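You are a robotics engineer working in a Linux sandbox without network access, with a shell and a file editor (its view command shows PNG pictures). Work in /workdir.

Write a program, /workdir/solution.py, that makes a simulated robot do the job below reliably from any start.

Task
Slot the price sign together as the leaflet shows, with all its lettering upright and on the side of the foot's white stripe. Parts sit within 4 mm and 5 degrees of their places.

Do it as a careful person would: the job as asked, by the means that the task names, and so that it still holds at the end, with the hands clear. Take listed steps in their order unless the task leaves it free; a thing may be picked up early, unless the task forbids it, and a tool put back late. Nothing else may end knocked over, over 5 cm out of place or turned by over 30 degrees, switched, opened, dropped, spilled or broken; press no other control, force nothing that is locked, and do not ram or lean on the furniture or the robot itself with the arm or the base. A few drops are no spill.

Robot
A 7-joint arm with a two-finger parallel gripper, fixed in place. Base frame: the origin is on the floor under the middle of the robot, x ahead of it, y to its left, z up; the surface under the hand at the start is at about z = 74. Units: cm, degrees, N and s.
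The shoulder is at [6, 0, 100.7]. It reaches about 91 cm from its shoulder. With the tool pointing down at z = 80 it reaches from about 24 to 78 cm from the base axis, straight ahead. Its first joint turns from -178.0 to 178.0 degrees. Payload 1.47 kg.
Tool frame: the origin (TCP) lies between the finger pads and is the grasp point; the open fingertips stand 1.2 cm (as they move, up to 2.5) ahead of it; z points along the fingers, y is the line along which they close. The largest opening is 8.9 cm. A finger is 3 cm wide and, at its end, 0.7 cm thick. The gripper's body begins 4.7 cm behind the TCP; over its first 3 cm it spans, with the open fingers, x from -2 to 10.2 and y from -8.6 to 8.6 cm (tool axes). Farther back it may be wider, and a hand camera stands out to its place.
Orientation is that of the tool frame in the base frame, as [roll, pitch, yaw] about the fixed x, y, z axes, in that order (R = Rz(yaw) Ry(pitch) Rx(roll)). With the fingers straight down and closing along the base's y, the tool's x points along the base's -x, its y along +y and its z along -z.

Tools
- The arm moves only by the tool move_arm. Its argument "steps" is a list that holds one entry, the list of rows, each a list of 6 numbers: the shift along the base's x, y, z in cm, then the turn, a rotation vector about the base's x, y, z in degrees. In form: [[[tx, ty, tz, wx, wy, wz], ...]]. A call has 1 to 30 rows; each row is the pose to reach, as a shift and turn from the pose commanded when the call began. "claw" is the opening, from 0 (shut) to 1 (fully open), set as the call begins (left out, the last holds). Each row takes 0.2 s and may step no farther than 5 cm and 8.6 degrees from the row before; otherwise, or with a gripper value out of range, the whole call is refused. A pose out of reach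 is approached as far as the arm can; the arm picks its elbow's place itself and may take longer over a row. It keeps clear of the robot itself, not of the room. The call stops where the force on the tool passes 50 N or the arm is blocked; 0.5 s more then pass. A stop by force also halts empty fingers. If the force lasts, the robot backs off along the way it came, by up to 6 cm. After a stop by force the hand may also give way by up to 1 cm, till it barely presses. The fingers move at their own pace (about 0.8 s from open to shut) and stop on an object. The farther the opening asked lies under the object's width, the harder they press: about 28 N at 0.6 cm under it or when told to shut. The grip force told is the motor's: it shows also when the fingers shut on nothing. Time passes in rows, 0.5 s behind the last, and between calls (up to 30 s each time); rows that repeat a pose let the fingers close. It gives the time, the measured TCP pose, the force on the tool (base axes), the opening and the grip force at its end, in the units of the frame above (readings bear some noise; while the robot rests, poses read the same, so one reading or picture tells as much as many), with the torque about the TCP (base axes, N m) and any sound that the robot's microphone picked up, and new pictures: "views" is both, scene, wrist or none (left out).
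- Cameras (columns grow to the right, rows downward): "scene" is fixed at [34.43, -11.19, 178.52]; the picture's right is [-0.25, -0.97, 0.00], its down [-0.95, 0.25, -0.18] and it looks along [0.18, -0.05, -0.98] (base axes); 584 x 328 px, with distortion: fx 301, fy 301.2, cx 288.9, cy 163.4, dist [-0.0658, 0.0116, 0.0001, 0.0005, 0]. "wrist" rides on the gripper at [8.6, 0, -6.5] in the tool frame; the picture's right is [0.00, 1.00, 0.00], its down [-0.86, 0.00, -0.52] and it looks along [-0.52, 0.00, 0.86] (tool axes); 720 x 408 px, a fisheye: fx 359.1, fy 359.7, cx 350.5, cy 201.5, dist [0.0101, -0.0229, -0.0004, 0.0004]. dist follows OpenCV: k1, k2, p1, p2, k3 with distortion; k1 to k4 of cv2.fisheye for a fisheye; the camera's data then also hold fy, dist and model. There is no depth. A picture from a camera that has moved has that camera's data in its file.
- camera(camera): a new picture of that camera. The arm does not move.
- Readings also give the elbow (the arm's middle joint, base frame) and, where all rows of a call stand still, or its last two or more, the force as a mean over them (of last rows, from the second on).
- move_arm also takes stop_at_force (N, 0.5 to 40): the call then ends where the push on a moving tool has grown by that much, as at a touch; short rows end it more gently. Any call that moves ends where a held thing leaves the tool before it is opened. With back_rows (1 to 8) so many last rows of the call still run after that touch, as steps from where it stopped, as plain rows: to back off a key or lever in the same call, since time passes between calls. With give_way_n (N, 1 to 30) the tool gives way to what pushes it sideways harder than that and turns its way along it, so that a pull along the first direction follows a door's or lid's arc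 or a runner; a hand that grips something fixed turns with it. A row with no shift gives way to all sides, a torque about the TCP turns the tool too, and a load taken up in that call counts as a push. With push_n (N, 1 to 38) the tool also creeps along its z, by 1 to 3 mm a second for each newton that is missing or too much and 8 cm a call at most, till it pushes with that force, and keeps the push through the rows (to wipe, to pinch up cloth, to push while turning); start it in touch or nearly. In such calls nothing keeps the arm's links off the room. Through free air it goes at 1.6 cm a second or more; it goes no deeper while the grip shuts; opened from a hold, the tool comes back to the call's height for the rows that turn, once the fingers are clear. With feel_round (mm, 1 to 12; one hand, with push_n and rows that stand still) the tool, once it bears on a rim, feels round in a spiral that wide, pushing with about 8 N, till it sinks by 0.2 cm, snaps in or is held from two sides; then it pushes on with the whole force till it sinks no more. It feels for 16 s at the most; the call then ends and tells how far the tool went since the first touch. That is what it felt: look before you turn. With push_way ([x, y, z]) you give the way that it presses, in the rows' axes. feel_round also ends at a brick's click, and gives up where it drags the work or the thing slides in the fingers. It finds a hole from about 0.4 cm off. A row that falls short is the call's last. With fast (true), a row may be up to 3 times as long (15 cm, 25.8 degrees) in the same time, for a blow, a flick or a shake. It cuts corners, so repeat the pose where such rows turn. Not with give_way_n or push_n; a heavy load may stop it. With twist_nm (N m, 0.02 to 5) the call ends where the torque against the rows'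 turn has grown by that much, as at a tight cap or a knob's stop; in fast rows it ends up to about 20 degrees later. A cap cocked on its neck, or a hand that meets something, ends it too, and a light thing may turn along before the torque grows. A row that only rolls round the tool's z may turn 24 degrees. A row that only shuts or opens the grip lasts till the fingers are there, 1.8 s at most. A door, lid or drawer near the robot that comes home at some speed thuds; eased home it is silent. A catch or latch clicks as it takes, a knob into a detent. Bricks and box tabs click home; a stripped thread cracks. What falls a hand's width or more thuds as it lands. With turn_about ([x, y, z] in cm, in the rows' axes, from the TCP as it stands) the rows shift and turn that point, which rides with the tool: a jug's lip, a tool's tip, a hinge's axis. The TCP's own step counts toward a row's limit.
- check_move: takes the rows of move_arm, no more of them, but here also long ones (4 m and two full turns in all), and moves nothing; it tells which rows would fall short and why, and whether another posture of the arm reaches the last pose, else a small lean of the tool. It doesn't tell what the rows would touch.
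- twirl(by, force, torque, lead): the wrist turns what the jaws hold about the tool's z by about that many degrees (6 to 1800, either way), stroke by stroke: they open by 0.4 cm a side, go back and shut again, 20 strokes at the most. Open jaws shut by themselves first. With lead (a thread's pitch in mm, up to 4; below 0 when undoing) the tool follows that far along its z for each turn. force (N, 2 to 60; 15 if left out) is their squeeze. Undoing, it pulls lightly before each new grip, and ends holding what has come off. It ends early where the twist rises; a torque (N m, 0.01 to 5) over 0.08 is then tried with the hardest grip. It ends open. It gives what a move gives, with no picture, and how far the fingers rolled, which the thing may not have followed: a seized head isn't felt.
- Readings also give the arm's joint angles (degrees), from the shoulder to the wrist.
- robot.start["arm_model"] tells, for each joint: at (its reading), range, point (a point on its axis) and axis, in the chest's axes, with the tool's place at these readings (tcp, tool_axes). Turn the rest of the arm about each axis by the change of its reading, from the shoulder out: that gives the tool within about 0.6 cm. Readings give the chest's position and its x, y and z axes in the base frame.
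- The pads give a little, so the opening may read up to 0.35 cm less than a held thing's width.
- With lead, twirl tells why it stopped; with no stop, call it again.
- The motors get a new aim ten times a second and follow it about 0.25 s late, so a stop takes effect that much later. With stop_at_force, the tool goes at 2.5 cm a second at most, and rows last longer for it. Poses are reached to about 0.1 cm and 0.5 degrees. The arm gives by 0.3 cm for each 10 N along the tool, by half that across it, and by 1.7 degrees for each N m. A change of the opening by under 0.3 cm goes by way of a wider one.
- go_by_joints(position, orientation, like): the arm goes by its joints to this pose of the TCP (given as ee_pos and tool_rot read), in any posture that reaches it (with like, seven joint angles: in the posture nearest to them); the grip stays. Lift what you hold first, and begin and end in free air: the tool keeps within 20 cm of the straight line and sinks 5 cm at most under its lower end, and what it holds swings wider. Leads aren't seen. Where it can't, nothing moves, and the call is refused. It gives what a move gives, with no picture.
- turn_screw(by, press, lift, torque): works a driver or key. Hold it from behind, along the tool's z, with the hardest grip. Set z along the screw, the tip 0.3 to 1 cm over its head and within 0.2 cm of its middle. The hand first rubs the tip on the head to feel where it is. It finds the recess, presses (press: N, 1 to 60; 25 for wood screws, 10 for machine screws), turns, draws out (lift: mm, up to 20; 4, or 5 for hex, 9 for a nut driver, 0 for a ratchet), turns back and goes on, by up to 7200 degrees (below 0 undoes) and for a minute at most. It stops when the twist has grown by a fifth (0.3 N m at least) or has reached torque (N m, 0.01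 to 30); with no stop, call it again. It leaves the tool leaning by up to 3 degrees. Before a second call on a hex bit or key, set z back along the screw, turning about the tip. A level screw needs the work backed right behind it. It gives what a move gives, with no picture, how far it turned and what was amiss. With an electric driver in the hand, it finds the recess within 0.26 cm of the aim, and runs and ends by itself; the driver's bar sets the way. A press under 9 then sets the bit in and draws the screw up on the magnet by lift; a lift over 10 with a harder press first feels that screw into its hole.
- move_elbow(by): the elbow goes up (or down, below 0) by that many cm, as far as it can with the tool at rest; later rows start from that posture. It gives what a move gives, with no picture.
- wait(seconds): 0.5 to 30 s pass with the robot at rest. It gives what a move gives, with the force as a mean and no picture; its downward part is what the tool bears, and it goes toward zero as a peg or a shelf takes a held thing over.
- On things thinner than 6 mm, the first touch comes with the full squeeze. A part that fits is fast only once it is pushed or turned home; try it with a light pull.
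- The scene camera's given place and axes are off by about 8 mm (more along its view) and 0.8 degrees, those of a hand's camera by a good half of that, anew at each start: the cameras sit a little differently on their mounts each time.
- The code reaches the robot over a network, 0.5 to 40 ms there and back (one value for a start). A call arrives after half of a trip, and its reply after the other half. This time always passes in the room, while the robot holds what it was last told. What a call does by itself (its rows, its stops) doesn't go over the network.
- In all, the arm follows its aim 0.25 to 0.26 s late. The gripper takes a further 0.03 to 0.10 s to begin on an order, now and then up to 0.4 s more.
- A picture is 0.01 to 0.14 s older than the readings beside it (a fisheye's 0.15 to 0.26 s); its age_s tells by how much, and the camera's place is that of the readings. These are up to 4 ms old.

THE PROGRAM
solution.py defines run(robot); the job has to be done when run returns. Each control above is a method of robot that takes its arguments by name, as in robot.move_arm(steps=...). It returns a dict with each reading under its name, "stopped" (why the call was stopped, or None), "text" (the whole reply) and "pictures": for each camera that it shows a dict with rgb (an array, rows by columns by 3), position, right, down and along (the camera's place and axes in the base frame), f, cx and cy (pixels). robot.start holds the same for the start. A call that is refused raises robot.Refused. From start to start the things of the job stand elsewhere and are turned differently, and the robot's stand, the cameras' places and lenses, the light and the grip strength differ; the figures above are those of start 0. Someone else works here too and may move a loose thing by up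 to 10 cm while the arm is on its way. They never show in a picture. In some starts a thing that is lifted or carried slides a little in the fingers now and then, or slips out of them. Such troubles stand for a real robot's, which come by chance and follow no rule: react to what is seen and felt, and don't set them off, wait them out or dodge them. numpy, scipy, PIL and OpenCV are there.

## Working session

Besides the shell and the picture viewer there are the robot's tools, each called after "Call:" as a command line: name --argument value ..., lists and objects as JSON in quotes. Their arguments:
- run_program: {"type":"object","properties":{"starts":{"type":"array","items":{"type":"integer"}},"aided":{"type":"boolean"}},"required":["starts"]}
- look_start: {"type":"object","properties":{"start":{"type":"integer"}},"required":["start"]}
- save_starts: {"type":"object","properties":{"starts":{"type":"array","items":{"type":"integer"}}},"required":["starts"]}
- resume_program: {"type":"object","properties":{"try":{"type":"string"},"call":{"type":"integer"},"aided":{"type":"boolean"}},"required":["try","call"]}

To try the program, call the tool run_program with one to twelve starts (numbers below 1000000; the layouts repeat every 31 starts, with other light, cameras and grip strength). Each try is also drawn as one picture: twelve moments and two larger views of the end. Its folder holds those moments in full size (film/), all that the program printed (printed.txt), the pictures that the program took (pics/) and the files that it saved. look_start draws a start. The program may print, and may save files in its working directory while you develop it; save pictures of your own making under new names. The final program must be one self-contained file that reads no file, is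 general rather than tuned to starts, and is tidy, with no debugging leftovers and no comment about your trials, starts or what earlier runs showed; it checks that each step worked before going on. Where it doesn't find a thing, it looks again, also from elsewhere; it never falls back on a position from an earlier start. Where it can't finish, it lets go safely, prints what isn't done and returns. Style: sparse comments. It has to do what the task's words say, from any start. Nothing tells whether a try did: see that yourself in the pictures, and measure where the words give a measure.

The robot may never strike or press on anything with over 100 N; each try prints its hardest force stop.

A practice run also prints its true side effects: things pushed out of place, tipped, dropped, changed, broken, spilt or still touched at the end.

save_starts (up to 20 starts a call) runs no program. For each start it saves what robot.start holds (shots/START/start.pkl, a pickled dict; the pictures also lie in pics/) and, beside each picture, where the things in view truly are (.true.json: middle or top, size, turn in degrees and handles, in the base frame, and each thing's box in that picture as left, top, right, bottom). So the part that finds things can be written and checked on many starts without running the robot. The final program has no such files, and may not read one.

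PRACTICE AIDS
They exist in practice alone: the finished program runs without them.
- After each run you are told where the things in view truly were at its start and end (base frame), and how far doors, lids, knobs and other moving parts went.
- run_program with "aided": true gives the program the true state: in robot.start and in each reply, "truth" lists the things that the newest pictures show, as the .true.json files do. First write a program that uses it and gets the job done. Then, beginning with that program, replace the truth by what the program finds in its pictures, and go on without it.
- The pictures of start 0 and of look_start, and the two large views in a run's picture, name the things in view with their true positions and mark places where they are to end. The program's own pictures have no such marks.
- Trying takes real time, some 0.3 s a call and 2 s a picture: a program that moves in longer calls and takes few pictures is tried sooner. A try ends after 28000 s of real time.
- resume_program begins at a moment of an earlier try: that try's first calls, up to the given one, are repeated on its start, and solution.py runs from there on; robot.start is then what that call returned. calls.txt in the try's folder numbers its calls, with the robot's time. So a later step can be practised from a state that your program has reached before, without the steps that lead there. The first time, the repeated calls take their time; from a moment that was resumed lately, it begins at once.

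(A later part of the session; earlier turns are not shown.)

```bash
cd /workdir/runs && for s in 22 7; do echo == $s; grep -nE "^(>>|any way|trace of|plan (blue|red n|head)|shove|read|MEND|press|hover|held)" 021_start$s/trace.txt | cut -c1-190 | tail -n 62; done
```

```text
== 22
23:hover [-0.04 -0.04  0.  ] 0.0871774379062712
27:held upright [0.03 0.07 0.01] 84 0.99 1.00
28:>> test drops [{'name': np.str_('red name slat'), 'where': np.str_('way'), 'skip': 0, 'last': None}, {'name': np.str_('header'), 'where': np.str_('way'), 'skip': 0, 'last': None}]
35:held upright [-0.02 -0.03 -0.07] 85 0.92 1.00
52:hover [-0.02 -0.01  0.  ] 0.08908950796440827
59:>> Trouble: the fingers did not get the upright squarely
69:trace of upright [ 62.   -46.8   74.44]
76:any way upright [ 65.37 -46.67  75.18] [-0.01  1.    0.  ] 0.90 lying 0.89 2
82:hover [-0.05 -0.05  0.  ] 0.027174689201392058
86:held upright [ 0.01  0.08 -0.04] 84 0.99 1.00
89:>> Trouble: the arm was stopped: stopped in row 6: the held thing left the tool; the commanded pose is now the measured one
99:trace of upright [ 65.36 -46.74  75.04]
107:any way upright [ 65.64 -46.41  75.17] [ 0.01 -1.   -0.  ] 0.76 lying 0.81 9
115:hover [ 0.08 -0.02  0.  ] 0.1752120036222227
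119:held upright [-0.05  0.08 -0.08] 83 1.00 1.00
125:held upright [ 0.   -0.03 -0.07] 83 0.94 1.00
143:hover [-0.08 -0.03 -0.  ] 0.08221850634535359
147:held upright [ 0.04  0.07 -0.02] 82 1.00 1.00
153:held upright [ 0.02 -0.04 -0.06] 82 0.96 1.00
182:plan blue name slat 0.5 [-0.  0. -1.] [0.  0.  3.1] [0. 0. 0.] 3.2 [  9.31  14.41  -9.04 129.82   3.81  36.    94.3 ]
185:hover [-0.11  0.05 -0.  ] 0.17384165271863444
189:held blue name slat [ 0.04  0.01 -0.23] 121 1.00 1.00
194:held blue name slat [-0.01  0.02  0.03] 131 1.00 0.93
216:plan blue price slat 0.44 [-0.  0. -1.] [0.  0.  3.1] [0. 0. 0.] 3.2 [  9.3   56.68 -10.93  59.66  10.1   64.49  78.7 ]
220:hover [0.02 0.1  0.  ] 0.29852766317217405
224:held blue price slat [-0.02  0.12  0.08] 92 1.00 1.00
229:held blue price slat [0.03 0.02 0.48] 93 1.00 0.86
250:plan red name slat 0.72 [-0.  0. -1.] [0.  0.  3.1] [0. 0. 0.] 3.2 [  2.03  -3.08   0.46 152.67   0.04  30.41  99.38]
253:hover [-0.06  0.04  0.  ] 0.17646474120063455
257:held red name slat [ 0.03  0.11 -0.08] 148 1.00 1.00
260:>> TEST DROP red name slat way
262:>> Trouble: the arm was stopped: the held thing left the tool; the commanded pose is now the measured one
272:trace of red name slat [32.4   3.6  74.44]
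299:any way red name slat [30.95  5.02 74.4 ] [ 0.   -1.    0.04] 0.93 lying 0.93 1
302:plan red name slat 4.23 [0.82 0.57 0.  ] [-0.7  -2.36 -0.  ] [0. 0. 0.] 7.000000000000005 [ 83.69  17.51 -35.85 151.01 -38.35  58.28 159.05]
305:hover [-0.01 -0.03 -0.  ] 0.16414699096437094
309:held red name slat [-0.04  0.03  0.14] 109 1.00 1.00
312:>> Trouble: the arm was stopped: stopped in row 6: the held thing left the tool; the commanded pose is now the measured one
323:trace of red name slat [27.6   6.8  74.44]
343:any way red name slat [26.14  3.96 74.4 ] [-0.  1.  0.] 0.82 lying 0.82 1
344:read red name slat 0.18409744 0.95109415
347:plan red name slat 5.66 [-0.82  0.57 -0.  ] [ 0.7  -2.36  0.  ] [0. 0. 0.] 7.0000000000000036 [ 74.84  11.66 -23.12 156.24 -37.38  61.81 165.91]
352:hover [ 0.03  0.03 -0.  ] 0.21937967240743153
356:held red name slat [-0.    0.04  0.2 ] 112 1.00 0.86
362:held red name slat [0.02 0.02 0.02] 112 0.96 0.80
368:plan red name slat 3.11 [-0.71  0.   -0.71] [0.7  0.   2.52] [0. 0. 0.] 3.2 [ 88.25  58.71 -80.05 140.91 -50.19 -39.02 -83.18]
374:>> Trouble: the red name slat is no longer where it was
390:plan red name slat 3.08 [-0.71  0.   -0.71] [0.7  0.   2.52] [0. 0. 0.] 3.2 [ 87.73  58.58 -79.81 141.05 -49.63 -39.75 -84.53]
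396:>> Trouble: the red name slat is no longer where it was
412:plan red name slat 3.08 [-0.71  0.   -0.71] [0.7  0.   2.52] [0. 0. 0.] 3.2 [ 87.81  58.6  -79.85 141.05 -49.71 -39.63 -84.32]
418:>> Trouble: the red name slat is no longer where it was
434:plan red name slat 3.07 [-0.71  0.   -0.71] [0.7  0.   2.52] [0. 0. 0.] 3.2 [ 87.92  58.69 -79.94 140.95 -49.93 -39.44 -83.82]
440:>> Trouble: the red name slat is no longer where it was
456:plan red name slat 3.08 [-0.71  0.   -0.71] [0.7  0.   2.52] [0. 0. 0.] 3.2 [ 87.82  58.66 -79.89 140.99 -49.81 -39.57 -84.11]
462:>> Trouble: the red name slat is no longer where it was
478:plan red name slat 3.08 [-0.71  0.   -0.71] [0.7  0.   2.52] [0. 0. 0.] 3.2 [ 87.84  58.67 -79.9  140.96 -49.85 -39.54 -84.03]
484:>> Trouble: the red name slat is no longer where it was
486:>> Not done: the red name slat is no longer where it was. Missing from the sign: red name slat, red price slat, yellow name slat, yellow price slat, header.
== 7
22:hover [-0.01 -0.02  0.  ] 0.004013585997980607
26:held upright [-0.09 -0.02 -0.  ] 92 0.97 1.00
27:>> test drops [{'name': np.str_('blue name slat'), 'where': np.str_('lift'), 'skip': 0, 'last': None}, {'name': np.str_('header'), 'where': np.str_('lift'), 'skip': 0, 'last': None}]
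42:held upright [0.07 0.02 0.07] 106 0.97 1.00
61:hover [-0.03  0.09  0.  ] 0.22395344469815567
65:held upright [-0.02 -0.04  0.03] 85 0.96 1.00
71:held upright [ 0.01  0.03 -0.01] 87 0.97 1.00
91:hover [-0.08 -0.02 -0.  ] 0.06115076476208383
95:held upright [-0.   -0.03  0.04] 86 0.95 1.00
101:held upright [-0.03  0.03  0.12] 106 0.96 1.00
125:plan blue name slat 0.15 [ 0.  0. -1.] [0.  0.  3.1] [0. 0. 0.] 3.2 [ 24.42  24.43  -4.97 114.3    3.12  41.39 -62.56]
128:hover [ 0.05 -0.07 -0.  ] 0.03225828992128339
132:held blue name slat [-0.02 -0.01  0.22] 161 1.00 1.00
134:>> TEST DROP blue name slat lift
136:>> Trouble: the arm was stopped: the held thing left the tool; the commanded pose is now the measured one
147:trace of blue name slat [55.86 17.8  76.86]
156:any way blue name slat [53.96 18.78 75.88] [-0.    1.    0.01] 0.88 lying 0.27 1
159:shove blue name slat [58.4  18.07 78.38] [-0.  0. -1.] [-2.67  0.42  0.  ]
175:trace of blue name slat [51.29 19.2  75.88]
184:any way blue name slat [52.15 19.08 77.12] [-0.02  0.82 -0.57] 0.52 lying 0.24 3
185:trace of yellow name slat [50.44 18.77 76.86]
194:any way yellow name slat [49.12 18.9  76.79] [0.   0.02 1.  ] 0.78 lying 0.53 3
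195:read yellow name slat 0.95761824 0.3829388
198:shove blue name slat [50.56  9.95 79.45] [ 0.  0. -1.] [0.8  4.63 0.  ]
214:trace of blue name slat [51.6  17.6  74.46]
223:any way blue name slat [51.85 19.1  75.96] [-0.    1.    0.03] 0.88 lying 0.21 1
226:plan blue name slat 4.44 [ 0.71 -0.71  0.  ] [-0.7  2.5  0. ] [0. 0. 0.] 7.000000000000005 [ 73.58  61.   -52.53  86.52  10.63  80.55 121.14]
231:hover [ 0.06 -0.09  0.  ] 0.03655436673486116
237:>> Trouble: the fingers did not get the blue name slat squarely
250:plan blue name slat 4.54 [-0.71 -0.71  0.  ] [ 0.7  2.5 -0. ] [0. 0. 0.] 7.0000000000000036 [ -39.51   33.21   50.1   130.21   49.2    26.15 -121.83]
253:hover [-0.01 -0.04 -0.  ] 0.7630673360121109
259:>> Trouble: the fingers did not get the blue name slat squarely
271:plan blue name slat 4.48 [-0.71 -0.71  0.  ] [ 0.7  2.5 -0. ] [0. 0. 0.] 7.0000000000000036 [ -39.53   33.6    50.23  129.91   49.02   25.67 -121.35]
274:hover [ 0.04 -0.04 -0.  ] 0.544037321461747
280:>> Trouble: the fingers did not get the blue name slat squarely
292:plan blue name slat 4.44 [-0.71 -0.71  0.  ] [ 0.7  2.5 -0. ] [0. 0. 0.] 7.0000000000000036 [ -39.52   34.     50.24  129.5    48.52   25.45 -120.8 ]
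295:hover [-0.   -0.08 -0.  ] 0.23125210003018706
301:>> Trouble: the fingers did not get the blue name slat squarely
313:plan blue name slat 4.51 [-0.71 -0.71  0.  ] [ 0.7  2.5 -0. ] [0. 0. 0.] 7.0000000000000036 [ -39.33   34.48   50.02  128.85   47.45   25.65 -120.11]
316:hover [ 0.01 -0.05 -0.  ] 0.524991477840081
322:>> Trouble: the fingers did not get the blue name slat squarely
334:plan blue name slat 4.41 [-0.71 -0.71  0.  ] [ 0.7  2.5 -0. ] [0. 0. 0.] 7.0000000000000036 [ -39.15   34.96   49.82  128.19   46.41   25.84 -119.41]
338:hover [ 0.01 -0.04 -0.  ] 0.3347779080956823
344:>> Trouble: the fingers did not get the blue name slat squarely
356:plan blue name slat 4.45 [-0.71 -0.71  0.  ] [ 0.7  2.5 -0. ] [0. 0. 0.] 7.0000000000000036 [ -39.01   35.29   49.56  127.64   45.47   26.22 -118.94]
360:hover [ 0.03  0.02 -0.  ] 0.6778052645473486
366:>> Trouble: the fingers did not get the blue name slat squarely
368:>> Not done: the fingers did not get the blue name slat squarely. Missing from the sign: blue name slat, blue price slat, red name slat, red price slat, yellow name slat, yellow price sl
```

```bash
cd /workdir/runs && sed -n 125,262p 021_start7/trace.txt | cut -c1-200; cat ../dev/show.py
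```

```text
plan blue name slat 0.15 [ 0.  0. -1.] [0.  0.  3.1] [0. 0. 0.] 3.2 [ 24.42  24.43  -4.97 114.3    3.12  41.39 -62.56]
   #87 198.9 go_b [55.84, 17.84, 97.33] [-180.0, 0.0, 80.0] [24, 11, -4, 102, 1, 66, -61] F [0.9, -0.2, -0.6] w 8.82   
   #88 200.5 move [55.64, 17.94, 86.61] [-179.8, 0.2, 80.1] [23, 17, -3, 111, 1, 50, -61] F [0.23, 0.0, -0.32] w 3.22 PIC  
hover [ 0.05 -0.07 -0.  ] 0.03225828992128339
   #89 202.5 move [55.77, 17.85, 83.95] [180.0, 0.1, 80.1] [23, 20, -3, 113, 1, 46, -61] F [0.7, -0.5, 0.7] w 3.22   
   #90 204.7 move [55.88, 17.9, 79.95] [180.0, 0.1, 80.1] [25, 24, -5, 114, 3, 41, -62] F [0.2, -0.2, 0.2] w 3.22   
   #91 206.0 move [55.88, 17.9, 79.96] [180.0, 0.1, 80.1] [25, 24, -5, 114, 3, 41, -62] F [-0.09, 0.11, 0.32] w 0.81 PIC  
held blue name slat [-0.02 -0.01  0.22] 161 1.00 1.00
   #92 207.1 move [55.83, 17.91, 81.42] [180.0, 0.1, 80.1] [25, 22, -5, 113, 3, 43, -62] F [0.1, 0.6, -0.9] w 0.81   
>> TEST DROP blue name slat lift
   #93 210.9 move [56.35, 18.43, 86.02] [-179.6, -0.2, 77.2] [25, 19, -5, 109, 3, 50, -59] F [0.14, -0.29, -0.12] w 0.0  the held thing left the tool; the commanded pose is now the  
>> Trouble: the arm was stopped: the held thing left the tool; the commanded pose is now the measured one
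   #94 211.8 move [56.35, 18.43, 86.02] [-179.6, -0.2, 77.2] [25, 19, -5, 109, 3, 50, -59] F [0.16, 0.22, 0.01] w 0.0   
   #95 213.4 move [56.47, 18.34, 98.53] [-179.7, 0.0, 77.2] [24, 12, -5, 98, 1, 69, -58] F [-0.4, 0.1, 0.3] w 8.87   
   #96 215.9 go_b [55.96, 13.97, 108.06] [179.9, -31.2, 0.1] [15, -13, 2, 123, -13, 40, 26] F [0.4, 0.3, -0.1] w 8.87   
   #97 217.0 move [55.95, 13.97, 107.94] [179.8, -31.1, 0.2] [15, -13, 2, 124, -13, 40, 26] F [0.26, -0.38, -0.07] w 8.87 PIC  
   #98 219.6 go_b [53.97, -34.06, 108.02] [179.8, -30.9, 0.1] [-30, 3, -11, 103, 26, 51, -54] F [-0.2, 0.3, -0.2] w 8.87   
   #99 220.7 move [53.99, -34.01, 108.02] [179.8, -30.9, 0.1] [-30, 3, -11, 103, 26, 51, -54] F [-0.02, 0.31, 0.2] w 8.87 PIC  
   #100 223.8 go_b [54.99, -27.36, 99.55] [-179.8, 0.1, -90.2] [-21, 17, -9, 90, 3, 72, 59] F [-0.6, -0.1, -0.2] w 8.87   
   #101 224.9 move [54.99, -27.37, 99.55] [-179.8, 0.1, -90.1] [-21, 17, -9, 90, 3, 72, 58] F [0.07, 0.19, 0.14] w 8.87 PIC  
   #102 228.3 go_b [47.01, 1.96, 99.49] [179.8, 0.0, 70.2] [4, -12, -1, 125, 0, 66, -67] F [0.1, 0.0, -0.9] w 8.87   
   #103 229.4 move [47.03, 1.94, 99.5] [179.8, -0.1, 70.0] [4, -12, -1, 125, 0, 66, -67] F [0.09, -0.09, -0.07] w 8.87 PIC  
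trace of blue name slat [55.86 17.8  76.86]
   #104 236.6 go_b [61.46, 11.73, 97.63] [-180.0, 1.0, -47.3] [17, 19, -6, 90, 3, 70, 57] F [0.0, 0.5, -0.2] w 8.87   
   #105 237.7 move [61.43, 11.76, 97.67] [-180.0, 1.0, -47.2] [17, 18, -6, 91, 3, 70, 57] F [-0.14, 0.2, 0.02] w 8.87 PIC  
   #106 242.5 go_b [49.77, 12.18, 97.63] [180.0, 1.0, -137.4] [-27, -5, 41, 120, 4, 63, 149] F [-0.6, -0.1, -0.9] w 8.87   
   #107 243.6 move [49.79, 12.2, 97.65] [-180.0, 1.1, -137.3] [-27, -5, 41, 119, 4, 63, 149] F [-0.02, 0.15, -0.17] w 8.87 PIC  
   #108 250.0 go_b [50.27, 23.87, 97.7] [180.0, 1.0, 132.8] [16, 6, 13, 108, -2, 65, -102] F [-0.1, -0.6, -0.2] w 8.87   
   #109 251.2 move [50.27, 23.86, 97.68] [180.0, 1.0, 132.7] [16, 6, 13, 108, -2, 65, -102] F [0.06, -0.24, -0.08] w 8.87 PIC  
   #110 253.6 go_b [58.13, 19.88, 97.48] [-179.9, -11.0, 42.3] [14, 9, 5, 107, 4, 53, -25] F [0.3, 0.6, -0.3] w 8.87   
   #111 254.7 move [58.05, 19.82, 97.04] [-179.9, -11.0, 42.5] [14, 9, 5, 108, 4, 52, -25] F [-0.02, 0.19, -0.08] w 8.87 PIC  
any way blue name slat [53.96 18.78 75.88] [-0.    1.    0.01] 0.88 lying 0.27 1
survey [('foot', (array([66.59, -8.36, 75.36]), -131)), ('blue nam', (array([53.96, 18.78, 75.88]), -99)), ('blue pri', (array([74.03, 12.88, 76.86]), -107)), ('red name', (array([45.01, 19.73, 76.86]
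mount [-0.2  -0.12  0.24] [-0.06 -0.47 -0.45] 73.96401998520227
shove blue name slat [58.4  18.07 78.38] [-0.  0. -1.] [-2.67  0.42  0.  ]
   #112 260.4 go_b [58.42, 18.13, 97.31] [-179.8, 0.0, -9.0] [19, 16, 0, 95, 0, 68, 27] F [-0.1, 0.1, -0.7] w 8.87   
   #113 261.7 move [58.4, 17.97, 81.45] [-179.8, 0.0, -9.0] [19, 26, 0, 107, 0, 45, 27] F [1.3, 0.5, 1.7] w 0.01   
   #114 263.8 move [58.39, 18.13, 78.33] [180.0, -0.1, -9.0] [21, 30, -2, 108, 1, 41, 27] F [-0.3, 0.2, 0.5] w 0.01   
   #115 265.6 move [55.66, 18.44, 78.35] [180.0, -0.1, -9.0] [22, 26, -1, 114, 1, 39, 28] F [0.9, -0.4, 0.0] w 0.01   
   #116 266.3 move [56.19, 18.37, 78.34] [180.0, 0.0, -9.0] [21, 27, -1, 113, 1, 39, 28] F [-1.0, -0.4, 0.2] w 0.01   
   #117 267.2 move [56.23, 18.44, 81.21] [180.0, -0.1, -9.0] [22, 23, -2, 112, 1, 43, 28] F [-0.8, -0.3, -0.3] w 0.01   
   #118 269.6 move [56.15, 18.54, 98.44] [179.8, -0.1, -9.0] [22, 11, -1, 99, 0, 68, 29] F [-0.4, -0.9, 0.4] w 8.89   
   #119 271.0 go_b [55.97, 13.96, 107.9] [-179.9, -31.0, -0.2] [15, -13, 3, 124, -13, 40, 26] F [-0.4, -0.1, 0.1] w 8.89   
   #120 272.9 move [55.98, 13.99, 107.92] [179.8, -31.2, 0.0] [15, -13, 3, 124, -13, 40, 26] F [-0.19, 0.09, 0.12] w 8.89 PIC  
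   #121 276.1 go_b [54.02, -33.95, 108.03] [-179.7, -31.0, -0.1] [-29, 3, -12, 103, 27, 52, -54] F [0.2, 0.6, -0.1] w 8.89   
   #122 278.0 move [53.95, -34.02, 108.02] [-179.7, -31.0, -0.1] [-29, 3, -12, 103, 27, 52, -54] F [-0.04, -0.03, -0.26] w 8.89 PIC  
   #123 281.1 go_b [55.0, -27.36, 99.51] [179.9, 0.0, -89.9] [-22, 17, -7, 90, 2, 72, 59] F [1.2, 0.7, 0.4] w 8.89   
   #124 282.2 move [54.97, -27.42, 99.49] [179.9, 0.0, -89.9] [-22, 17, -7, 90, 2, 72, 59] F [0.24, -0.02, -0.12] w 8.89 PIC  
   #125 285.6 go_b [47.02, 1.97, 99.55] [179.7, 0.0, 69.9] [4, -12, -1, 125, 0, 66, -66] F [-0.3, 0.4, 0.9] w 8.89   
   #126 286.7 move [47.04, 1.94, 99.54] [179.7, 0.0, 69.7] [4, -12, -1, 125, 0, 66, -66] F [-0.04, -0.04, 0.04] w 8.89 PIC  
trace of blue name slat [51.29 19.2  75.88]
   #127 293.9 go_b [57.96, 12.7, 98.31] [-180.0, 1.1, -44.4] [18, 12, -5, 98, 2, 69, 56] F [-0.7, 0.0, 0.1] w 8.89   
   #128 295.1 move [57.94, 12.69, 98.33] [-180.0, 1.0, -44.4] [18, 12, -5, 98, 2, 69, 56] F [-0.07, 0.06, -0.17] w 8.89 PIC  
   #129 300.7 go_b [44.79, 12.56, 98.41] [-179.9, 1.2, -134.4] [19, -13, -2, 128, 0, 63, 152] F [0.4, 0.5, 0.0] w 8.89   
   #130 301.8 move [44.8, 12.56, 98.36] [-180.0, 1.1, -134.4] [19, -13, -2, 128, 0, 63, 152] F [0.3, 0.16, -0.07] w 8.89 PIC  
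   #131 308.5 go_b [44.63, 25.72, 98.39] [180.0, 1.0, 135.4] [38, -1, -3, 116, -1, 65, -100] F [0.4, 0.1, -0.6] w 8.89   
   #132 309.6 move [44.65, 25.69, 98.39] [180.0, 1.0, 135.3] [38, -1, -3, 116, -1, 65, -100] F [-0.24, 0.16, 0.06] w 8.89 PIC  
   #133 312.0 go_b [53.95, 21.88, 97.88] [-179.9, -10.8, 45.5] [31, 3, -8, 113, 5, 53, -25] F [-0.7, -0.2, 0.2] w 8.89   
   #134 313.2 move [53.92, 21.91, 97.89] [-180.0, -10.8, 45.6] [31, 3, -8, 113, 5, 52, -25] F [0.13, 0.0, 0.35] w 8.89 PIC  
any way blue name slat [52.15 19.08 77.12] [-0.02  0.82 -0.57] 0.52 lying 0.24 3
trace of yellow name slat [50.44 18.77 76.86]
   #135 321.6 go_b [56.33, 12.96, 97.65] [180.0, 1.0, -44.7] [20, 9, -6, 103, 2, 67, 57] F [0.2, -1.0, 0.6] w 8.89   
   #136 322.8 move [56.33, 12.98, 97.67] [-179.9, 1.0, -44.6] [20, 9, -6, 103, 2, 67, 57] F [0.17, 0.01, 0.19] w 8.89 PIC  
   #137 327.7 go_b [44.6, 12.92, 97.68] [-179.9, 1.1, -134.5] [20, -13, -2, 129, 0, 62, 153] F [0.3, 0.6, 0.6] w 8.89   
   #138 328.9 move [44.62, 12.92, 97.68] [-179.9, 1.1, -134.4] [20, -12, -2, 129, 0, 62, 153] F [-0.12, 0.26, -0.33] w 8.89 PIC  
   #139 335.4 go_b [44.54, 24.52, 97.7] [-179.9, 0.8, 135.3] [39, -2, -6, 118, -1, 64, -101] F [-0.1, 0.2, 0.1] w 8.89   
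   #140 336.5 move [44.55, 24.51, 97.7] [-179.9, 0.8, 135.2] [39, -2, -6, 118, -1, 64, -101] F [0.06, 0.29, -0.15] w 8.89 PIC  
   #141 339.0 go_b [52.59, 20.95, 97.46] [-179.8, -11.0, 45.4] [31, 0, -9, 118, 5, 51, -26] F [-0.4, -0.6, 0.6] w 8.89   
   #142 340.1 move [52.58, 20.97, 97.05] [-179.8, -11.0, 45.5] [31, 0, -9, 118, 5, 50, -26] F [0.21, 0.13, -0.06] w 8.89 PIC  
any way yellow name slat [49.12 18.9  76.79] [0.   0.02 1.  ] 0.78 lying 0.53 3
read yellow name slat 0.95761824 0.3829388
survey [('foot', (array([66.6 , -8.36, 75.36]), -131)), ('blue nam', (array([52.15, 19.08, 77.12]), 80)), ('blue pri', (array([74.03, 12.9 , 76.86]), -107)), ('red name', (array([43.82, 19.76, 76.86])
mount [-0.2  -0.12  0.24] [-0.06 -0.47 -0.45] 73.96401998520227
shove blue name slat [50.56  9.95 79.45] [ 0.  0. -1.] [0.8  4.63 0.  ]
   #143 351.4 go_b [50.54, 9.98, 97.29] [-179.9, -0.1, -99.9] [23, -2, -10, 119, 0, 63, 113] F [-0.3, 0.1, -0.6] w 8.89   
   #144 352.7 move [50.6, 9.95, 82.54] [179.9, 0.0, -99.9] [22, 10, -9, 130, 2, 39, 110] F [0.7, 0.6, -0.4] w 0.02   
   #145 354.9 move [50.52, 9.93, 79.48] [-180.0, 0.0, -99.8] [22, 14, -9, 131, 4, 34, 109] F [-0.4, 0.3, -0.2] w 0.02   
   #146 357.4 move [51.37, 14.55, 79.36] [-180.0, 0.0, -99.8] [25, 17, -7, 126, 3, 36, 114] F [0.1, 0.3, -0.2] w 0.02   
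   #147 358.1 move [51.28, 14.07, 79.38] [180.0, 0.0, -99.9] [25, 16, -7, 127, 3, 35, 114] F [0.4, 0.3, -0.7] w 0.02   
   #148 359.1 move [51.28, 14.0, 82.48] [-179.9, 0.0, -99.9] [25, 12, -8, 126, 2, 40, 115] F [-1.0, 0.1, -0.1] w 0.02   
   #149 360.7 move [51.37, 14.07, 98.62] [180.0, 0.1, -99.9] [25, 0, -8, 113, 0, 66, 117] F [-0.2, 0.0, -0.2] w 8.9   
   #150 363.2 go_b [56.0, 14.01, 107.95] [179.8, -31.0, 0.0] [18, -13, 0, 123, -14, 40, 27] F [0.1, 1.0, 0.3] w 8.9   
   #151 364.4 move [56.0, 14.03, 107.95] [179.9, -31.0, -0.1] [18, -13, 0, 123, -14, 40, 27] F [0.06, 0.02, 0.1] w 8.9 PIC  
   #152 367.6 go_b [54.04, -33.94, 108.0] [-179.9, -31.1, 0.0] [-27, 3, -14, 103, 27, 51, -54] F [-0.1, 0.5, -0.3] w 8.9   
   #153 369.5 move [53.96, -34.03, 107.97] [-179.9, -31.1, 0.0] [-27, 3, -14, 103, 27, 52, -55] F [0.18, -0.01, -0.23] w 8.9 PIC  
   #154 372.5 go_b [54.95, -27.4, 99.51] [-179.8, 0.1, -89.9] [-22, 16, -8, 91, 2, 72, 58] F [0.7, -0.3, 0.3] w 8.9   
   #155 373.7 move [54.96, -27.39, 99.51] [-179.8, 0.1, -89.8] [-22, 16, -8, 91, 2, 72, 58] F [0.06, 0.14, 0.19] w 8.9 PIC  
   #156 377.0 go_b [47.0, 1.93, 99.53] [179.8, -0.1, 70.2] [4, -12, -1, 125, 0, 66, -67] F [-0.4, -0.6, 0.5] w 8.9   
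   #157 378.1 move [47.02, 1.91, 99.54] [179.8, -0.1, 70.0] [4, -12, -1, 125, 0, 66, -67] F [0.09, -0.16, 0.06] w 8.9 PIC  
trace of blue name slat [51.6  17.6  74.46]
   #158 384.5 go_b [58.07, 10.94, 97.21] [-180.0, 1.0, -46.1] [16, 12, -4, 100, 2, 67, 56] F [-0.3, -0.1, -0.2] w 8.9   
   #159 385.6 move [58.12, 10.84, 96.98] [-180.0, 1.0, -46.1] [15, 12, -4, 101, 2, 67, 56] F [0.21, 0.22, 0.31] w 8.9 PIC  
   #160 390.2 go_b [44.89, 11.15, 97.23] [-179.8, 1.2, -136.1] [17, -13, -1, 130, 0, 61, 152] F [0.2, 0.5, -0.2] w 8.9   
   #161 391.3 move [44.93, 11.16, 96.94] [-179.8, 1.2, -136.0] [17, -13, -1, 130, 0, 61, 151] F [0.12, 0.19, -0.07] w 8.9 PIC  
   #162 397.4 go_b [45.18, 24.35, 97.2] [180.0, 0.9, 134.0] [36, -1, -3, 118, -1, 63, -101] F [-0.7, -0.6, -0.2] w 8.9   
   #163 398.6 move [45.1, 24.41, 96.97] [180.0, 0.9, 133.9] [36, -1, -3, 118, -1, 63, -101] F [0.23, 0.19, 0.24] w 8.9 PIC  
   #164 401.1 go_b [54.87, 20.67, 98.42] [179.9, -10.8, 43.6] [29, 3, -8, 112, 5, 53, -25] F [-0.6, -0.9, -0.2] w 8.9   
   #165 402.2 move [54.83, 20.7, 98.42] [179.8, -10.8, 43.8] [29, 3, -8, 112, 5, 53, -25] F [-0.01, -0.05, 0.17] w 8.9 PIC  
any way blue name slat [51.85 19.1  75.96] [-0.    1.    0.03] 0.88 lying 0.21 1
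survey [('foot', (array([66.61, -8.37, 75.36]), -131)), ('blue nam', (array([51.85, 19.1 , 75.96]), -99)), ('blue pri', (array([74.05, 12.89, 76.86]), -107)), ('red name', (array([43.83, 19.78, 76.86]
mount [-0.2  -0.12  0.24] [-0.06 -0.47 -0.45] 73.96401998520227
plan blue name slat 4.44 [ 0.71 -0.71  0.  ] [-0.7  2.5  0. ] [0. 0. 0.] 7.000000000000005 [ 73.58  61.   -52.53  86.52  10.63  80.55 121.14]
   #166 434.3 go_b [54.54, 17.42, 99.52] [162.9, 1.3, -27.2] [50, 22, -33, 85, 1, 88, 44] F [0.1, 1.3, 0.2] w 8.9   
   #167 435.9 go_b [53.58, 17.74, 100.35] [155.4, -19.8, -58.3] [63, 35, -49, 75, 1, 99, 77] F [0.8, 0.7, 0.1] w 8.9   
   #168 437.4 go_b [51.97, 19.7, 97.93] [177.6, -44.6, -97.7] [75, 46, -60, 77, 0, 99, 115] F [0.2, 0.1, 0.2] w 8.9   
   #169 438.9 move [52.05, 19.65, 86.52] [177.5, -44.6, -97.6] [74, 52, -54, 85, 5, 87, 119] F [0.45, -0.1, -0.63] w 7.02 PIC  
hover [ 0.06 -0.09  0.  ] 0.03655436673486116
   #170 440.9 move [52.1, 19.72, 82.45] [177.6, -44.5, -97.6] [73, 55, -52, 86, 6, 83, 121] F [0.0, -0.1, -0.9] w 7.02   
   #171 443.1 move [52.21, 19.6, 78.43] [177.5, -44.6, -97.6] [72, 60, -51, 86, 9, 80, 121] F [0.1, 0.5, 0.3] w 7.02   
   #172 448.8 move [52.19, 19.58, 78.42] [177.3, -44.6, -97.5] [72, 60, -51, 86, 9, 80, 121] F [-0.27, 0.12, 0.11] w 5.36 PIC  
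   #173 450.0 move [52.19, 19.58, 78.42] [177.3, -44.6, -97.5] [72, 60, -51, 86, 9, 80, 121] F [-0.22, 0.0, 0.08] w 7.03   
   #174 450.7 move [52.12, 19.74, 82.4] [177.3, -44.5, -97.5] [73, 56, -53, 86, 7, 83, 120] F [-0.7, 1.0, -1.0] w 7.03   
>> Trouble: the fingers did not get the blue name slat squarely
   #175 452.1 move [52.08, 19.56, 98.43] [177.5, -44.3, -97.6] [74, 45, -59, 76, 0, 100, 115] F [0.1, 0.9, -0.1] w 8.82   
   #176 453.8 go_b [56.69, 12.97, 103.26] [169.7, -12.3, -49.3] [45, 14, -28, 90, -8, 81, 69] F [0.0, -1.1, 0.3] w 8.82   
   #177 455.5 go_b [55.97, 14.02, 108.02] [-179.8, -31.1, 0.0] [18, -13, 0, 124, -14, 40, 27] F [-0.6, 0.2, 0.8] w 8.82   
   #178 456.7 move [56.01, 14.0, 108.01] [-179.8, -31.1, -0.1] [18, -13, 0, 123, -14, 40, 27] F [0.0, -0.22, -0.07] w 8.82 PIC  
   #179 459.3 go_b [53.96, -34.02, 107.97] [-180.0, -31.0, 0.1] [-29, 3, -12, 103, 26, 51, -54] F [0.3, 0.0, 0.2] w 8.82   
   #180 460.4 move [53.93, -33.99, 108.0] [-180.0, -31.0, 0.1] [-29, 3, -12, 103, 26, 51, -54] F [-0.06, 0.05, 0.05] w 8.82 PIC  
   #181 463.6 go_b [55.01, -27.45, 99.46] [-179.9, 0.0, -90.0] [-23, 17, -6, 90, 2, 72, 59] F [-0.5, -0.8, -0.1] w 8.82   
   #182 464.7 move [55.02, -27.42, 99.45] [-179.9, 0.1, -89.9] [-23, 17, -6, 90, 2, 72, 59] F [-0.28, 0.4, 0.07] w 8.82 PIC  
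   #183 468.0 go_b [47.04, 1.91, 99.48] [179.8, 0.0, 70.4] [4, -12, -1, 125, 0, 66, -67] F [0.5, -1.5, 0.2] w 8.82   
   #184 469.2 move [47.04, 1.91, 99.48] [179.8, -0.1, 70.2] [4, -12, -1, 125, 0, 66, -67] F [-0.31, 0.02, -0.04] w 8.82 PIC  
survey [('foot', (array([66.61, -8.37, 75.36]), -131)), ('blue nam', (array([52.36, 18.94, 75.96]), -99)), ('blue pri', (array([74.05, 12.89, 76.86]), -107)), ('red name', (array([44.11, 19.65, 76.86]
mount [-0.2  -0.12  0.24] [-0.06 -0.47 -0.45] 73.96401998520227
plan blue name slat 4.54 [-0.71 -0.71  0.  ] [ 0.7  2.5 -0. ] [0. 0. 0.] 7.0000000000000036 [ -39.51   33.21   50.1   130.21   49.2    26.15 -121.83]
   #185 501.0 go_b [52.27, 18.26, 98.03] [-177.4, -45.2, 79.6] [-45, -1, 50, 125, 55, 59, -107] F [-0.5, 0.2, -0.4] w 8.82   
   #186 502.6 move [52.45, 18.25, 86.37] [-177.4, -45.2, 79.6] [-44, 18, 54, 130, 51, 38, -115] F [0.37, -0.44, -0.7] w 7.01 PIC  
hover [-0.01 -0.04 -0.  ] 0.7630673360121109
   #187 504.6 move [52.38, 18.18, 82.44] [-177.6, -45.2, 79.0] [-41, 25, 52, 131, 51, 31, -118] F [-0.1, 0.8, -0.4] w 7.01   
   #188 506.8 move [52.28, 18.14, 78.4] [-177.6, -45.2, 79.1] [-39, 32, 49, 130, 50, 25, -122] F [0.4, -0.7, -0.2] w 7.01   
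   #189 512.5 move [52.27, 18.15, 78.43] [-177.6, -45.2, 79.0] [-39, 32, 49, 130, 50, 25, -122] F [0.07, 0.05, 0.1] w 5.38 PIC  
   #190 513.7 move [52.27, 18.16, 78.42] [-177.5, -45.2, 79.0] [-39, 32, 49, 130, 50, 25, -122] F [-0.01, -0.23, -0.09] w 7.07   
   #191 514.4 move [52.26, 18.14, 82.49] [-177.6, -45.1, 78.9] [-42, 25, 52, 131, 51, 31, -118] F [-0.6, 1.0, 0.8] w 7.07   
>> Trouble: the fingers did not get the blue name slat squarely
   #192 515.8 move [52.24, 18.09, 98.42] [-177.6, -45.0, 78.9] [-50, -2, 54, 125, 56, 60, -106] F [0.5, -0.2, 0.3] w 8.87   
   #193 519.2 go_b [55.92, 13.98, 107.99] [-179.8, -30.8, -0.1] [15, -13, 3, 123, -13, 40, 26] F [-0.4, 0.1, -0.6] w 8.87   
   #194 520.3 move [56.0, 14.09, 108.0] [-179.9, -30.8, -0.1] [15, -13, 3, 123, -13, 40, 26] F [0.48, 0.05, -0.15] w 8.87 PIC  
from lib import *
d=sys.argv[1]; L=loadlog('../runs/'+d); ims=[]
for n in map(int,sys.argv[2].split(',')):
    im=L[n][2]['pictures']['wrist']['rgb'][...,::-1].copy(); cv2.putText(im,str(n),(5,25),0,.8,(0,255,255),2); ims.append(im)
mont(ims,2,'../v/a.png',float(sys.argv[3]) if len(sys.argv)>3 else 1)
```

```bash
cd /workdir/runs && sed -n 300,398p 021_start22/trace.txt | cut -c1-200
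```

```text
survey [('foot', (array([ 54.38, -20.05,  75.34]), 14)), ('blue nam', (array([ 50.75, -20.96,  79.04]), 14)), ('blue pri', (array([ 61.9 , -18.18,  79.04]), 14)), ('red name', (array([30.91,  5.01, 74
mount [-0.45 -0.07  0.89] [-0.33  0.18 -0.5 ] 73.94027168882519
plan red name slat 4.23 [0.82 0.57 0.  ] [-0.7  -2.36 -0.  ] [0. 0. 0.] 7.000000000000005 [ 83.69  17.51 -35.85 151.01 -38.35  58.28 159.05]
   #214 512.8 go_b [30.72, 5.7, 97.76] [-179.8, -55.0, -79.6] [88, -24, -32, 143, -44, 105, 150] F [0.3, 1.2, -0.2] w 8.9   
   #215 514.5 move [30.73, 5.79, 84.79] [-179.9, -55.0, -79.5] [85, -2, -37, 151, -42, 77, 156] F [0.43, 0.27, -0.81] w 6.99 PIC  
hover [-0.01 -0.03 -0.  ] 0.16414699096437094
   #216 516.6 move [30.79, 5.66, 80.68] [-179.9, -55.0, -79.5] [84, 7, -36, 151, -41, 67, 158] F [0.1, -0.1, 0.1] w 6.99   
   #217 518.7 move [30.9, 5.56, 76.69] [-179.9, -55.0, -79.5] [86, 18, -39, 151, -37, 57, 158] F [0.2, -0.3, -0.4] w 6.99   
   #218 520.0 move [30.89, 5.56, 76.71] [-179.8, -55.0, -79.5] [86, 18, -39, 151, -37, 57, 158] F [-0.22, -0.13, 0.3] w 4.59 PIC  
held red name slat [-0.04  0.03  0.14] 109 1.00 1.00
   #219 521.1 move [30.85, 5.53, 78.2] [-179.9, -55.0, -79.5] [87, 14, -40, 151, -39, 60, 158] F [-0.4, 0.0, 0.0] w 4.59   
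   #220 524.4 move [30.86, 5.58, 95.41] [-179.5, -54.4, -79.7] [88, -22, -35, 146, -44, 101, 151] F [0.2, -0.2, -1.0] w 0.0  stopped in row 6: the held thing left the tool; the commande 
>> Trouble: the arm was stopped: stopped in row 6: the held thing left the tool; the commanded pose is now the measured one
   #221 525.3 move [30.81, 5.57, 95.37] [-179.6, -54.4, -79.6] [88, -22, -35, 146, -44, 100, 151] F [-0.07, 0.02, -0.1] w 0.0   
   #222 526.6 move [30.87, 5.57, 98.5] [-179.2, -54.5, -79.8] [87, -25, -32, 143, -44, 106, 149] F [0.3, 1.5, 0.2] w 8.87   
   #223 529.7 go_b [56.0, 13.93, 108.02] [179.8, -30.9, 0.2] [18, -13, 0, 123, -14, 40, 26] F [-0.6, 0.1, -0.1] w 8.87   
   #224 530.9 move [55.97, 13.96, 108.02] [179.9, -30.9, 0.1] [18, -13, 0, 123, -14, 40, 27] F [0.1, 0.13, -0.05] w 8.87 PIC  
   #225 533.3 go_b [53.96, -34.03, 107.98] [-179.9, -30.7, 0.1] [-29, 3, -12, 103, 26, 52, -54] F [-0.1, 0.1, 0.5] w 8.87   
   #226 534.4 move [53.94, -33.96, 108.0] [-179.9, -30.7, 0.1] [-29, 3, -12, 103, 26, 52, -54] F [0.01, 0.16, 0.24] w 8.87 PIC  
   #227 537.5 go_b [55.02, -27.39, 99.51] [-179.9, 0.0, -90.0] [-23, 17, -7, 90, 2, 72, 59] F [-0.6, 0.3, -0.3] w 8.87   
   #228 538.6 move [55.0, -27.43, 99.52] [-179.9, 0.0, -90.0] [-23, 17, -7, 90, 2, 72, 59] F [0.13, 0.09, 0.16] w 8.87 PIC  
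   #229 541.9 go_b [47.0, 1.89, 99.49] [179.8, -0.1, 70.2] [4, -12, -1, 125, 0, 66, -67] F [-0.7, 0.3, -0.7] w 8.87   
   #230 543.0 move [47.03, 1.87, 99.5] [179.8, -0.1, 70.1] [4, -12, -1, 125, 0, 66, -67] F [0.03, 0.13, -0.16] w 8.87 PIC  
trace of red name slat [27.6   6.8  74.44]
   #231 550.2 go_b [41.14, -5.52, 100.37] [-155.7, -16.1, 68.0] [-13, -4, -6, 115, 15, 93, -93] F [-0.1, 0.1, 0.0] w 8.87   
   #232 551.6 go_b [37.53, -10.13, 100.02] [-144.8, -49.5, 60.4] [-35, 7, -6, 113, 31, 109, -122] F [0.2, -0.4, 1.1] w 8.87   
   #233 552.7 move [37.54, -10.12, 100.05] [-144.8, -49.4, 60.4] [-35, 7, -6, 113, 31, 109, -122] F [0.14, 0.15, -0.11] w 8.87 PIC  
   # go_by_joints REFUSED it found no way there; nothing moved
   #235 558.7 go_b [23.09, -12.71, 102.69] [-172.3, 58.2, -88.1] [-69, -14, 0, 131, 26, 115, 22] F [-0.3, 0.8, 0.1] w 8.87   
   # go_by_joints REFUSED it found no way there; nothing moved
   #237 560.9 go_b [17.78, -10.61, 102.09] [123.2, 14.5, 172.9] [-89, -24, 7, 141, 24, 118, 94] F [0.2, 0.5, 0.2] w 8.87   
   # go_by_joints REFUSED it found no way there; nothing moved
   #239 562.4 go_b [15.83, -9.18, 101.94] [124.5, -19.4, 146.1] [-99, -30, 9, 145, 23, 120, 132] F [0.6, -0.6, -0.8] w 8.87   
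   # go_by_joints REFUSED it found no way there; nothing moved
   # go_by_joints REFUSED it found no way there; nothing moved
   #242 563.9 move [15.0, -8.27, 101.38] [131.0, -35.1, 129.8] [-96, -33, 4, 148, 21, 119, 153] F [0.3, -0.5, 1.1] w 8.87   
   # go_by_joints REFUSED it found no way there; nothing moved
   #244 565.2 move [14.68, -7.89, 100.75] [136.2, -42.5, 120.4] [-84, -33, -7, 150, 20, 116, 168] F [0.8, 0.4, -0.1] w 8.87   
   #245 566.4 move [14.68, -7.89, 100.77] [136.2, -42.4, 120.5] [-84, -34, -7, 150, 20, 116, 168] F [-0.21, -0.01, 0.01] w 8.87 PIC  
   #246 573.4 go_b [32.82, 18.46, 99.65] [-157.8, -6.6, 116.6] [33, -10, -3, 121, 6, 90, -89] F [0.1, 0.3, -1.1] w 8.87   
   #247 574.5 move [32.82, 18.45, 99.66] [-157.8, -6.6, 116.5] [33, -10, -3, 121, 6, 90, -89] F [0.02, -0.16, -0.3] w 8.87 PIC  
   #248 577.6 go_b [37.21, 5.03, 99.31] [-157.1, -29.0, 92.2] [-1, -8, -6, 124, 21, 93, -109] F [0.6, -0.8, 0.4] w 8.87   
   #249 578.7 move [37.2, 4.96, 98.9] [-157.1, -28.9, 92.3] [0, -8, -6, 124, 21, 93, -109] F [0.07, -0.05, -0.19] w 8.87 PIC  
any way red name slat [26.14  3.96 74.4 ] [-0.  1.  0.] 0.82 lying 0.82 1
read red name slat 0.18409744 0.95109415
survey [('foot', (array([ 54.39, -20.07,  75.34]), 14)), ('blue nam', (array([ 50.75, -20.97,  79.04]), 14)), ('blue pri', (array([ 61.91, -18.19,  79.04]), 14)), ('red name', (array([26.13,  3.95, 74
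mount [-0.45 -0.07  0.89] [-0.33  0.18 -0.5 ] 73.94027168882519
plan red name slat 5.66 [-0.82  0.57 -0.  ] [ 0.7  -2.36  0.  ] [0. 0. 0.] 7.0000000000000036 [ 74.84  11.66 -23.12 156.24 -37.38  61.81 165.91]
   #250 611.9 go_b [25.72, 6.06, 100.02] [160.7, 34.4, 1.6] [36, -19, -10, 132, -7, 106, 20] F [0.1, -0.4, -0.2] w 8.87   
   #251 613.9 go_b [24.69, 4.49, 101.55] [134.9, -11.1, -34.0] [53, -24, -11, 136, -21, 111, 84] F [-0.2, 0.0, 0.0] w 8.87   
   #252 616.0 go_b [26.03, 4.6, 97.85] [-179.8, -54.8, -82.6] [79, -28, -20, 148, -37, 107, 153] F [-0.3, 0.2, 0.7] w 8.87   
   #253 617.7 move [26.07, 4.6, 84.86] [-179.9, -55.0, -82.6] [77, -8, -24, 156, -37, 80, 161] F [0.2, 0.05, -0.85] w 6.99 PIC  
hover [ 0.03  0.03 -0.  ] 0.21937967240743153
   #254 619.7 move [26.07, 4.71, 80.74] [180.0, -55.0, -82.5] [76, 1, -24, 157, -37, 70, 163] F [-0.4, 0.3, 0.3] w 6.99   
   #255 621.9 move [25.96, 4.8, 76.69] [-179.9, -55.1, -82.5] [79, 12, -27, 156, -36, 61, 165] F [0.1, 0.1, -0.1] w 6.99   
   #256 623.7 move [25.95, 4.79, 76.7] [-180.0, -55.1, -82.5] [79, 12, -27, 156, -36, 61, 165] F [-0.01, -0.22, 0.03] w 4.6 PIC  
held red name slat [-0.    0.04  0.2 ] 112 1.00 0.86
   #257 624.7 move [25.99, 4.77, 78.15] [-180.0, -55.0, -82.5] [80, 8, -27, 156, -36, 64, 164] F [-0.2, 0.8, -0.1] w 4.6   
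   #258 627.2 move [26.06, 4.71, 98.58] [179.9, -55.1, -82.4] [79, -28, -20, 147, -36, 108, 152] F [-0.2, -0.1, 0.1] w 4.6   
   #259 628.9 go_b [32.78, 15.48, 104.81] [156.5, -10.3, -83.1] [38, -11, -7, 113, 0, 102, 116] F [-0.1, -0.5, -0.1] w 4.6   
   #260 630.4 go_b [58.05, 13.66, 103.88] [-180.0, 35.0, -89.9] [-4, 8, 5, 100, 35, 73, 79] F [-0.4, -0.4, -0.4] w 4.6   
   #261 632.4 move [57.67, 13.71, 84.69] [-180.0, 35.0, -89.9] [-2, 21, 6, 114, 43, 51, 63] F [0.2, 0.17, -0.52] w 4.6 PIC  
held red name slat [0.02 0.02 0.02] 112 0.96 0.80
   #262 634.4 move [58.0, 13.68, 82.42] [-180.0, 35.0, -89.9] [-2, 24, 7, 114, 44, 49, 61] F [0.4, 0.6, 0.0] w 4.6   
   #263 635.6 move [58.0, 13.65, 81.94] [-180.0, 35.0, -89.9] [-2, 25, 7, 114, 44, 48, 60] F [-0.8, 0.0, 0.6] w 4.6  stopped in row 4: the force on the tool changed by as much a 
lower [-0.    0.01  0.13] [-0.8  0.   0.6] True
   #264 637.0 move [58.0, 13.65, 81.94] [-180.0, 35.0, -89.9] [-2, 25, 7, 114, 44, 48, 60] F [0.03, 0.25, 0.12] w 6.96   
   #265 638.1 move [57.91, 13.52, 85.98] [-179.9, 34.9, -89.9] [-2, 20, 6, 113, 42, 52, 64] F [0.2, 0.3, -1.0] w 6.96   
plan red name slat 3.11 [-0.71  0.   -0.71] [0.7  0.   2.52] [0. 0. 0.] 3.2 [ 88.25  58.71 -80.05 140.91 -50.19 -39.02 -83.18]
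   #266 669.4 move [57.86, 13.44, 98.25] [-179.9, 34.9, -89.9] [-3, 10, 4, 106, 37, 66, 74] F [-0.8, 0.2, 0.1] w 3.15   
   #267 670.9 go_b [63.85, 1.0, 99.77] [-174.6, -11.8, -42.7] [22, 11, -21, 102, 0, 54, 43] F [-0.6, 0.3, -0.1] w 3.15   
   #268 672.5 go_b [70.64, -0.57, 100.38] [139.4, -23.1, 31.2] [46, 18, -46, 110, -36, 24, 12] F [0.4, 0.4, 1.0] w 3.15   
   #269 674.8 go_b [55.44, 15.99, 98.99] [-180.0, 44.9, 179.8] [98, 43, -104, 120, -110, -37, -37] F [-0.4, 0.4, 0.3] w 3.15   
   #270 676.4 move [55.52, 15.99, 89.64] [-179.9, 44.9, 180.0] [87, 13, -75, 132, -105, 0, -57] F [-0.02, -0.49, -0.4] w 3.15 PIC  
>> Trouble: the red name slat is no longer where it was
   #271 677.8 move [55.51, 15.92, 98.77] [-179.8, 44.8, -179.8] [156, 13, -140, 142, -39, 6, -124] F [0.8, 0.1, 1.0] w 8.86   
   #272 679.3 go_b [55.63, 16.14, 101.1] [163.7, 24.1, 133.2] [136, 16, -117, 127, -1, 35, -114] F [0.2, -0.2, 0.2] w 8.86   
   #273 680.4 go_b [54.53, 16.95, 101.71] [170.3, 16.4, 126.2] [133, 7, -111, 116, -7, 53, -101] F [0.8, 0.3, -0.7] w 8.86   
   #274 682.1 go_b [54.74, 16.1, 102.3] [165.7, 13.4, 113.2] [88, -8, -62, 116, -26, 55, -76] F [-0.3, -0.7, 0.5] w 8.86   
   #275 683.5 go_b [56.63, 14.15, 103.36] [152.4, 2.1, 87.7] [89, -19, -63, 121, -42, 48, -41] F [-0.2, -0.5, 0.4] w 8.86   
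   #276 685.7 go_b [55.96, 14.02, 107.96] [-179.9, -30.9, 0.1] [18, -13, 0, 123, -14, 40, 26] F [0.0, -0.5, 0.1] w 8.86   
   #277 686.8 move [55.96, 14.01, 107.98] [-180.0, -31.0, 0.2] [18, -13, 0, 123, -14, 40, 26] F [-0.13, -0.15, 0.07] w 8.86 PIC  
   #278 690.0 go_b [53.96, -33.97, 107.98] [179.9, -30.8, 0.0] [-27, 3, -14, 103, 26, 51, -54] F [0.3, 0.6, 0.3] w 8.86   
   #279 691.1 move [53.96, -33.98, 107.98] [179.9, -30.8, 0.0] [-27, 3, -14, 103, 26, 51, -54] F [0.02, -0.02, -0.02] w 8.86 PIC  
   #280 694.9 go_b [54.98, -27.42, 99.45] [-179.9, -0.1, -89.8] [-22, 17, -7, 91, 2, 72, 59] F [0.6, -0.3, -0.1] w 8.86   
   #281 696.0 move [54.99, -27.41, 99.47] [-179.9, -0.1, -89.8] [-22, 17, -7, 91, 2, 72, 59] F [0.05, 0.26, 0.19] w 8.86 PIC  
   #282 699.4 go_b [47.02, 1.91, 99.47] [179.7, 0.0, 70.3] [5, -12, -2, 125, 0, 66, -67] F [-0.4, 0.1, 0.2] w 8.86   
   #283 700.5 move [47.04, 1.87, 99.48] [179.7, 0.0, 70.1] [5, -12, -2, 125, 0, 66, -67] F [-0.22, -0.14, 0.11] w 8.86 PIC  
survey [('foot', (array([ 54.38, -20.06,  75.34]), 14)), ('blue nam', (array([ 50.74, -20.96,  79.04]), 14)), ('blue pri', (array([ 61.9 , -18.18,  79.04]), 14)), ('red name', (array([58.04, 15.96, 80
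mount [-0.45 -0.07  0.89] [-0.33  0.18 -0.5 ] 73.94027168882519
plan red name slat 3.08 [-0.71  0.   -0.71] [0.7  0.   2.52] [0. 0. 0.] 3.2 [ 87.73  58.58 -79.81 141.05 -49.63 -39.75 -84.53]
   #284 732.2 go_b [65.85, -1.03, 100.93] [145.9, 32.1, 96.8] [48, 5, -46, 120, -51, 25, -62] F [-0.2, -0.6, -0.5] w 8.86   
   #285 733.4 go_b [66.65, 8.81, 101.69] [150.2, 48.4, 132.0] [67, 8, -63, 121, -75, 7, -65] F [0.8, 0.2, -1.1] w 8.86   
   #286 734.9 go_b [63.27, 13.56, 101.49] [163.3, 50.5, 158.0] [84, 36, -92, 112, -105, -27, -33] F [-0.1, 0.1, 0.4] w 8.86   
   #287 736.0 go_b [55.53, 15.95, 99.02] [-179.8, 45.1, -179.3] [98, 42, -104, 120, -109, -37, -39] F [0.2, 0.1, -0.2] w 8.86   
   #288 737.6 move [55.21, 15.98, 89.73] [-179.8, 45.0, -179.2] [88, 12, -76, 133, -107, 0, -56] F [0.79, -0.15, -0.31] w 3.24 PIC  
>> Trouble: the red name slat is no longer where it was
   #289 739.1 move [55.53, 15.8, 98.79] [180.0, 45.0, -179.4] [156, 13, -141, 142, -40, 6, -124] F [-0.7, -0.6, -0.2] w 8.85   
   #290 740.7 go_b [55.78, 16.03, 101.16] [163.9, 24.2, 133.4] [136, 15, -117, 126, -1, 35, -114] F [0.1, 0.7, 0.4] w 8.85   
```

```bash
cd /workdir/dev && python show.py 021_start7 107,111,130,134,161,169,172,189 0.9 && cp ../v/a.png ../v/b.png && python show.py 021_start22 261,270,288,283
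```

```text
(no output)
```

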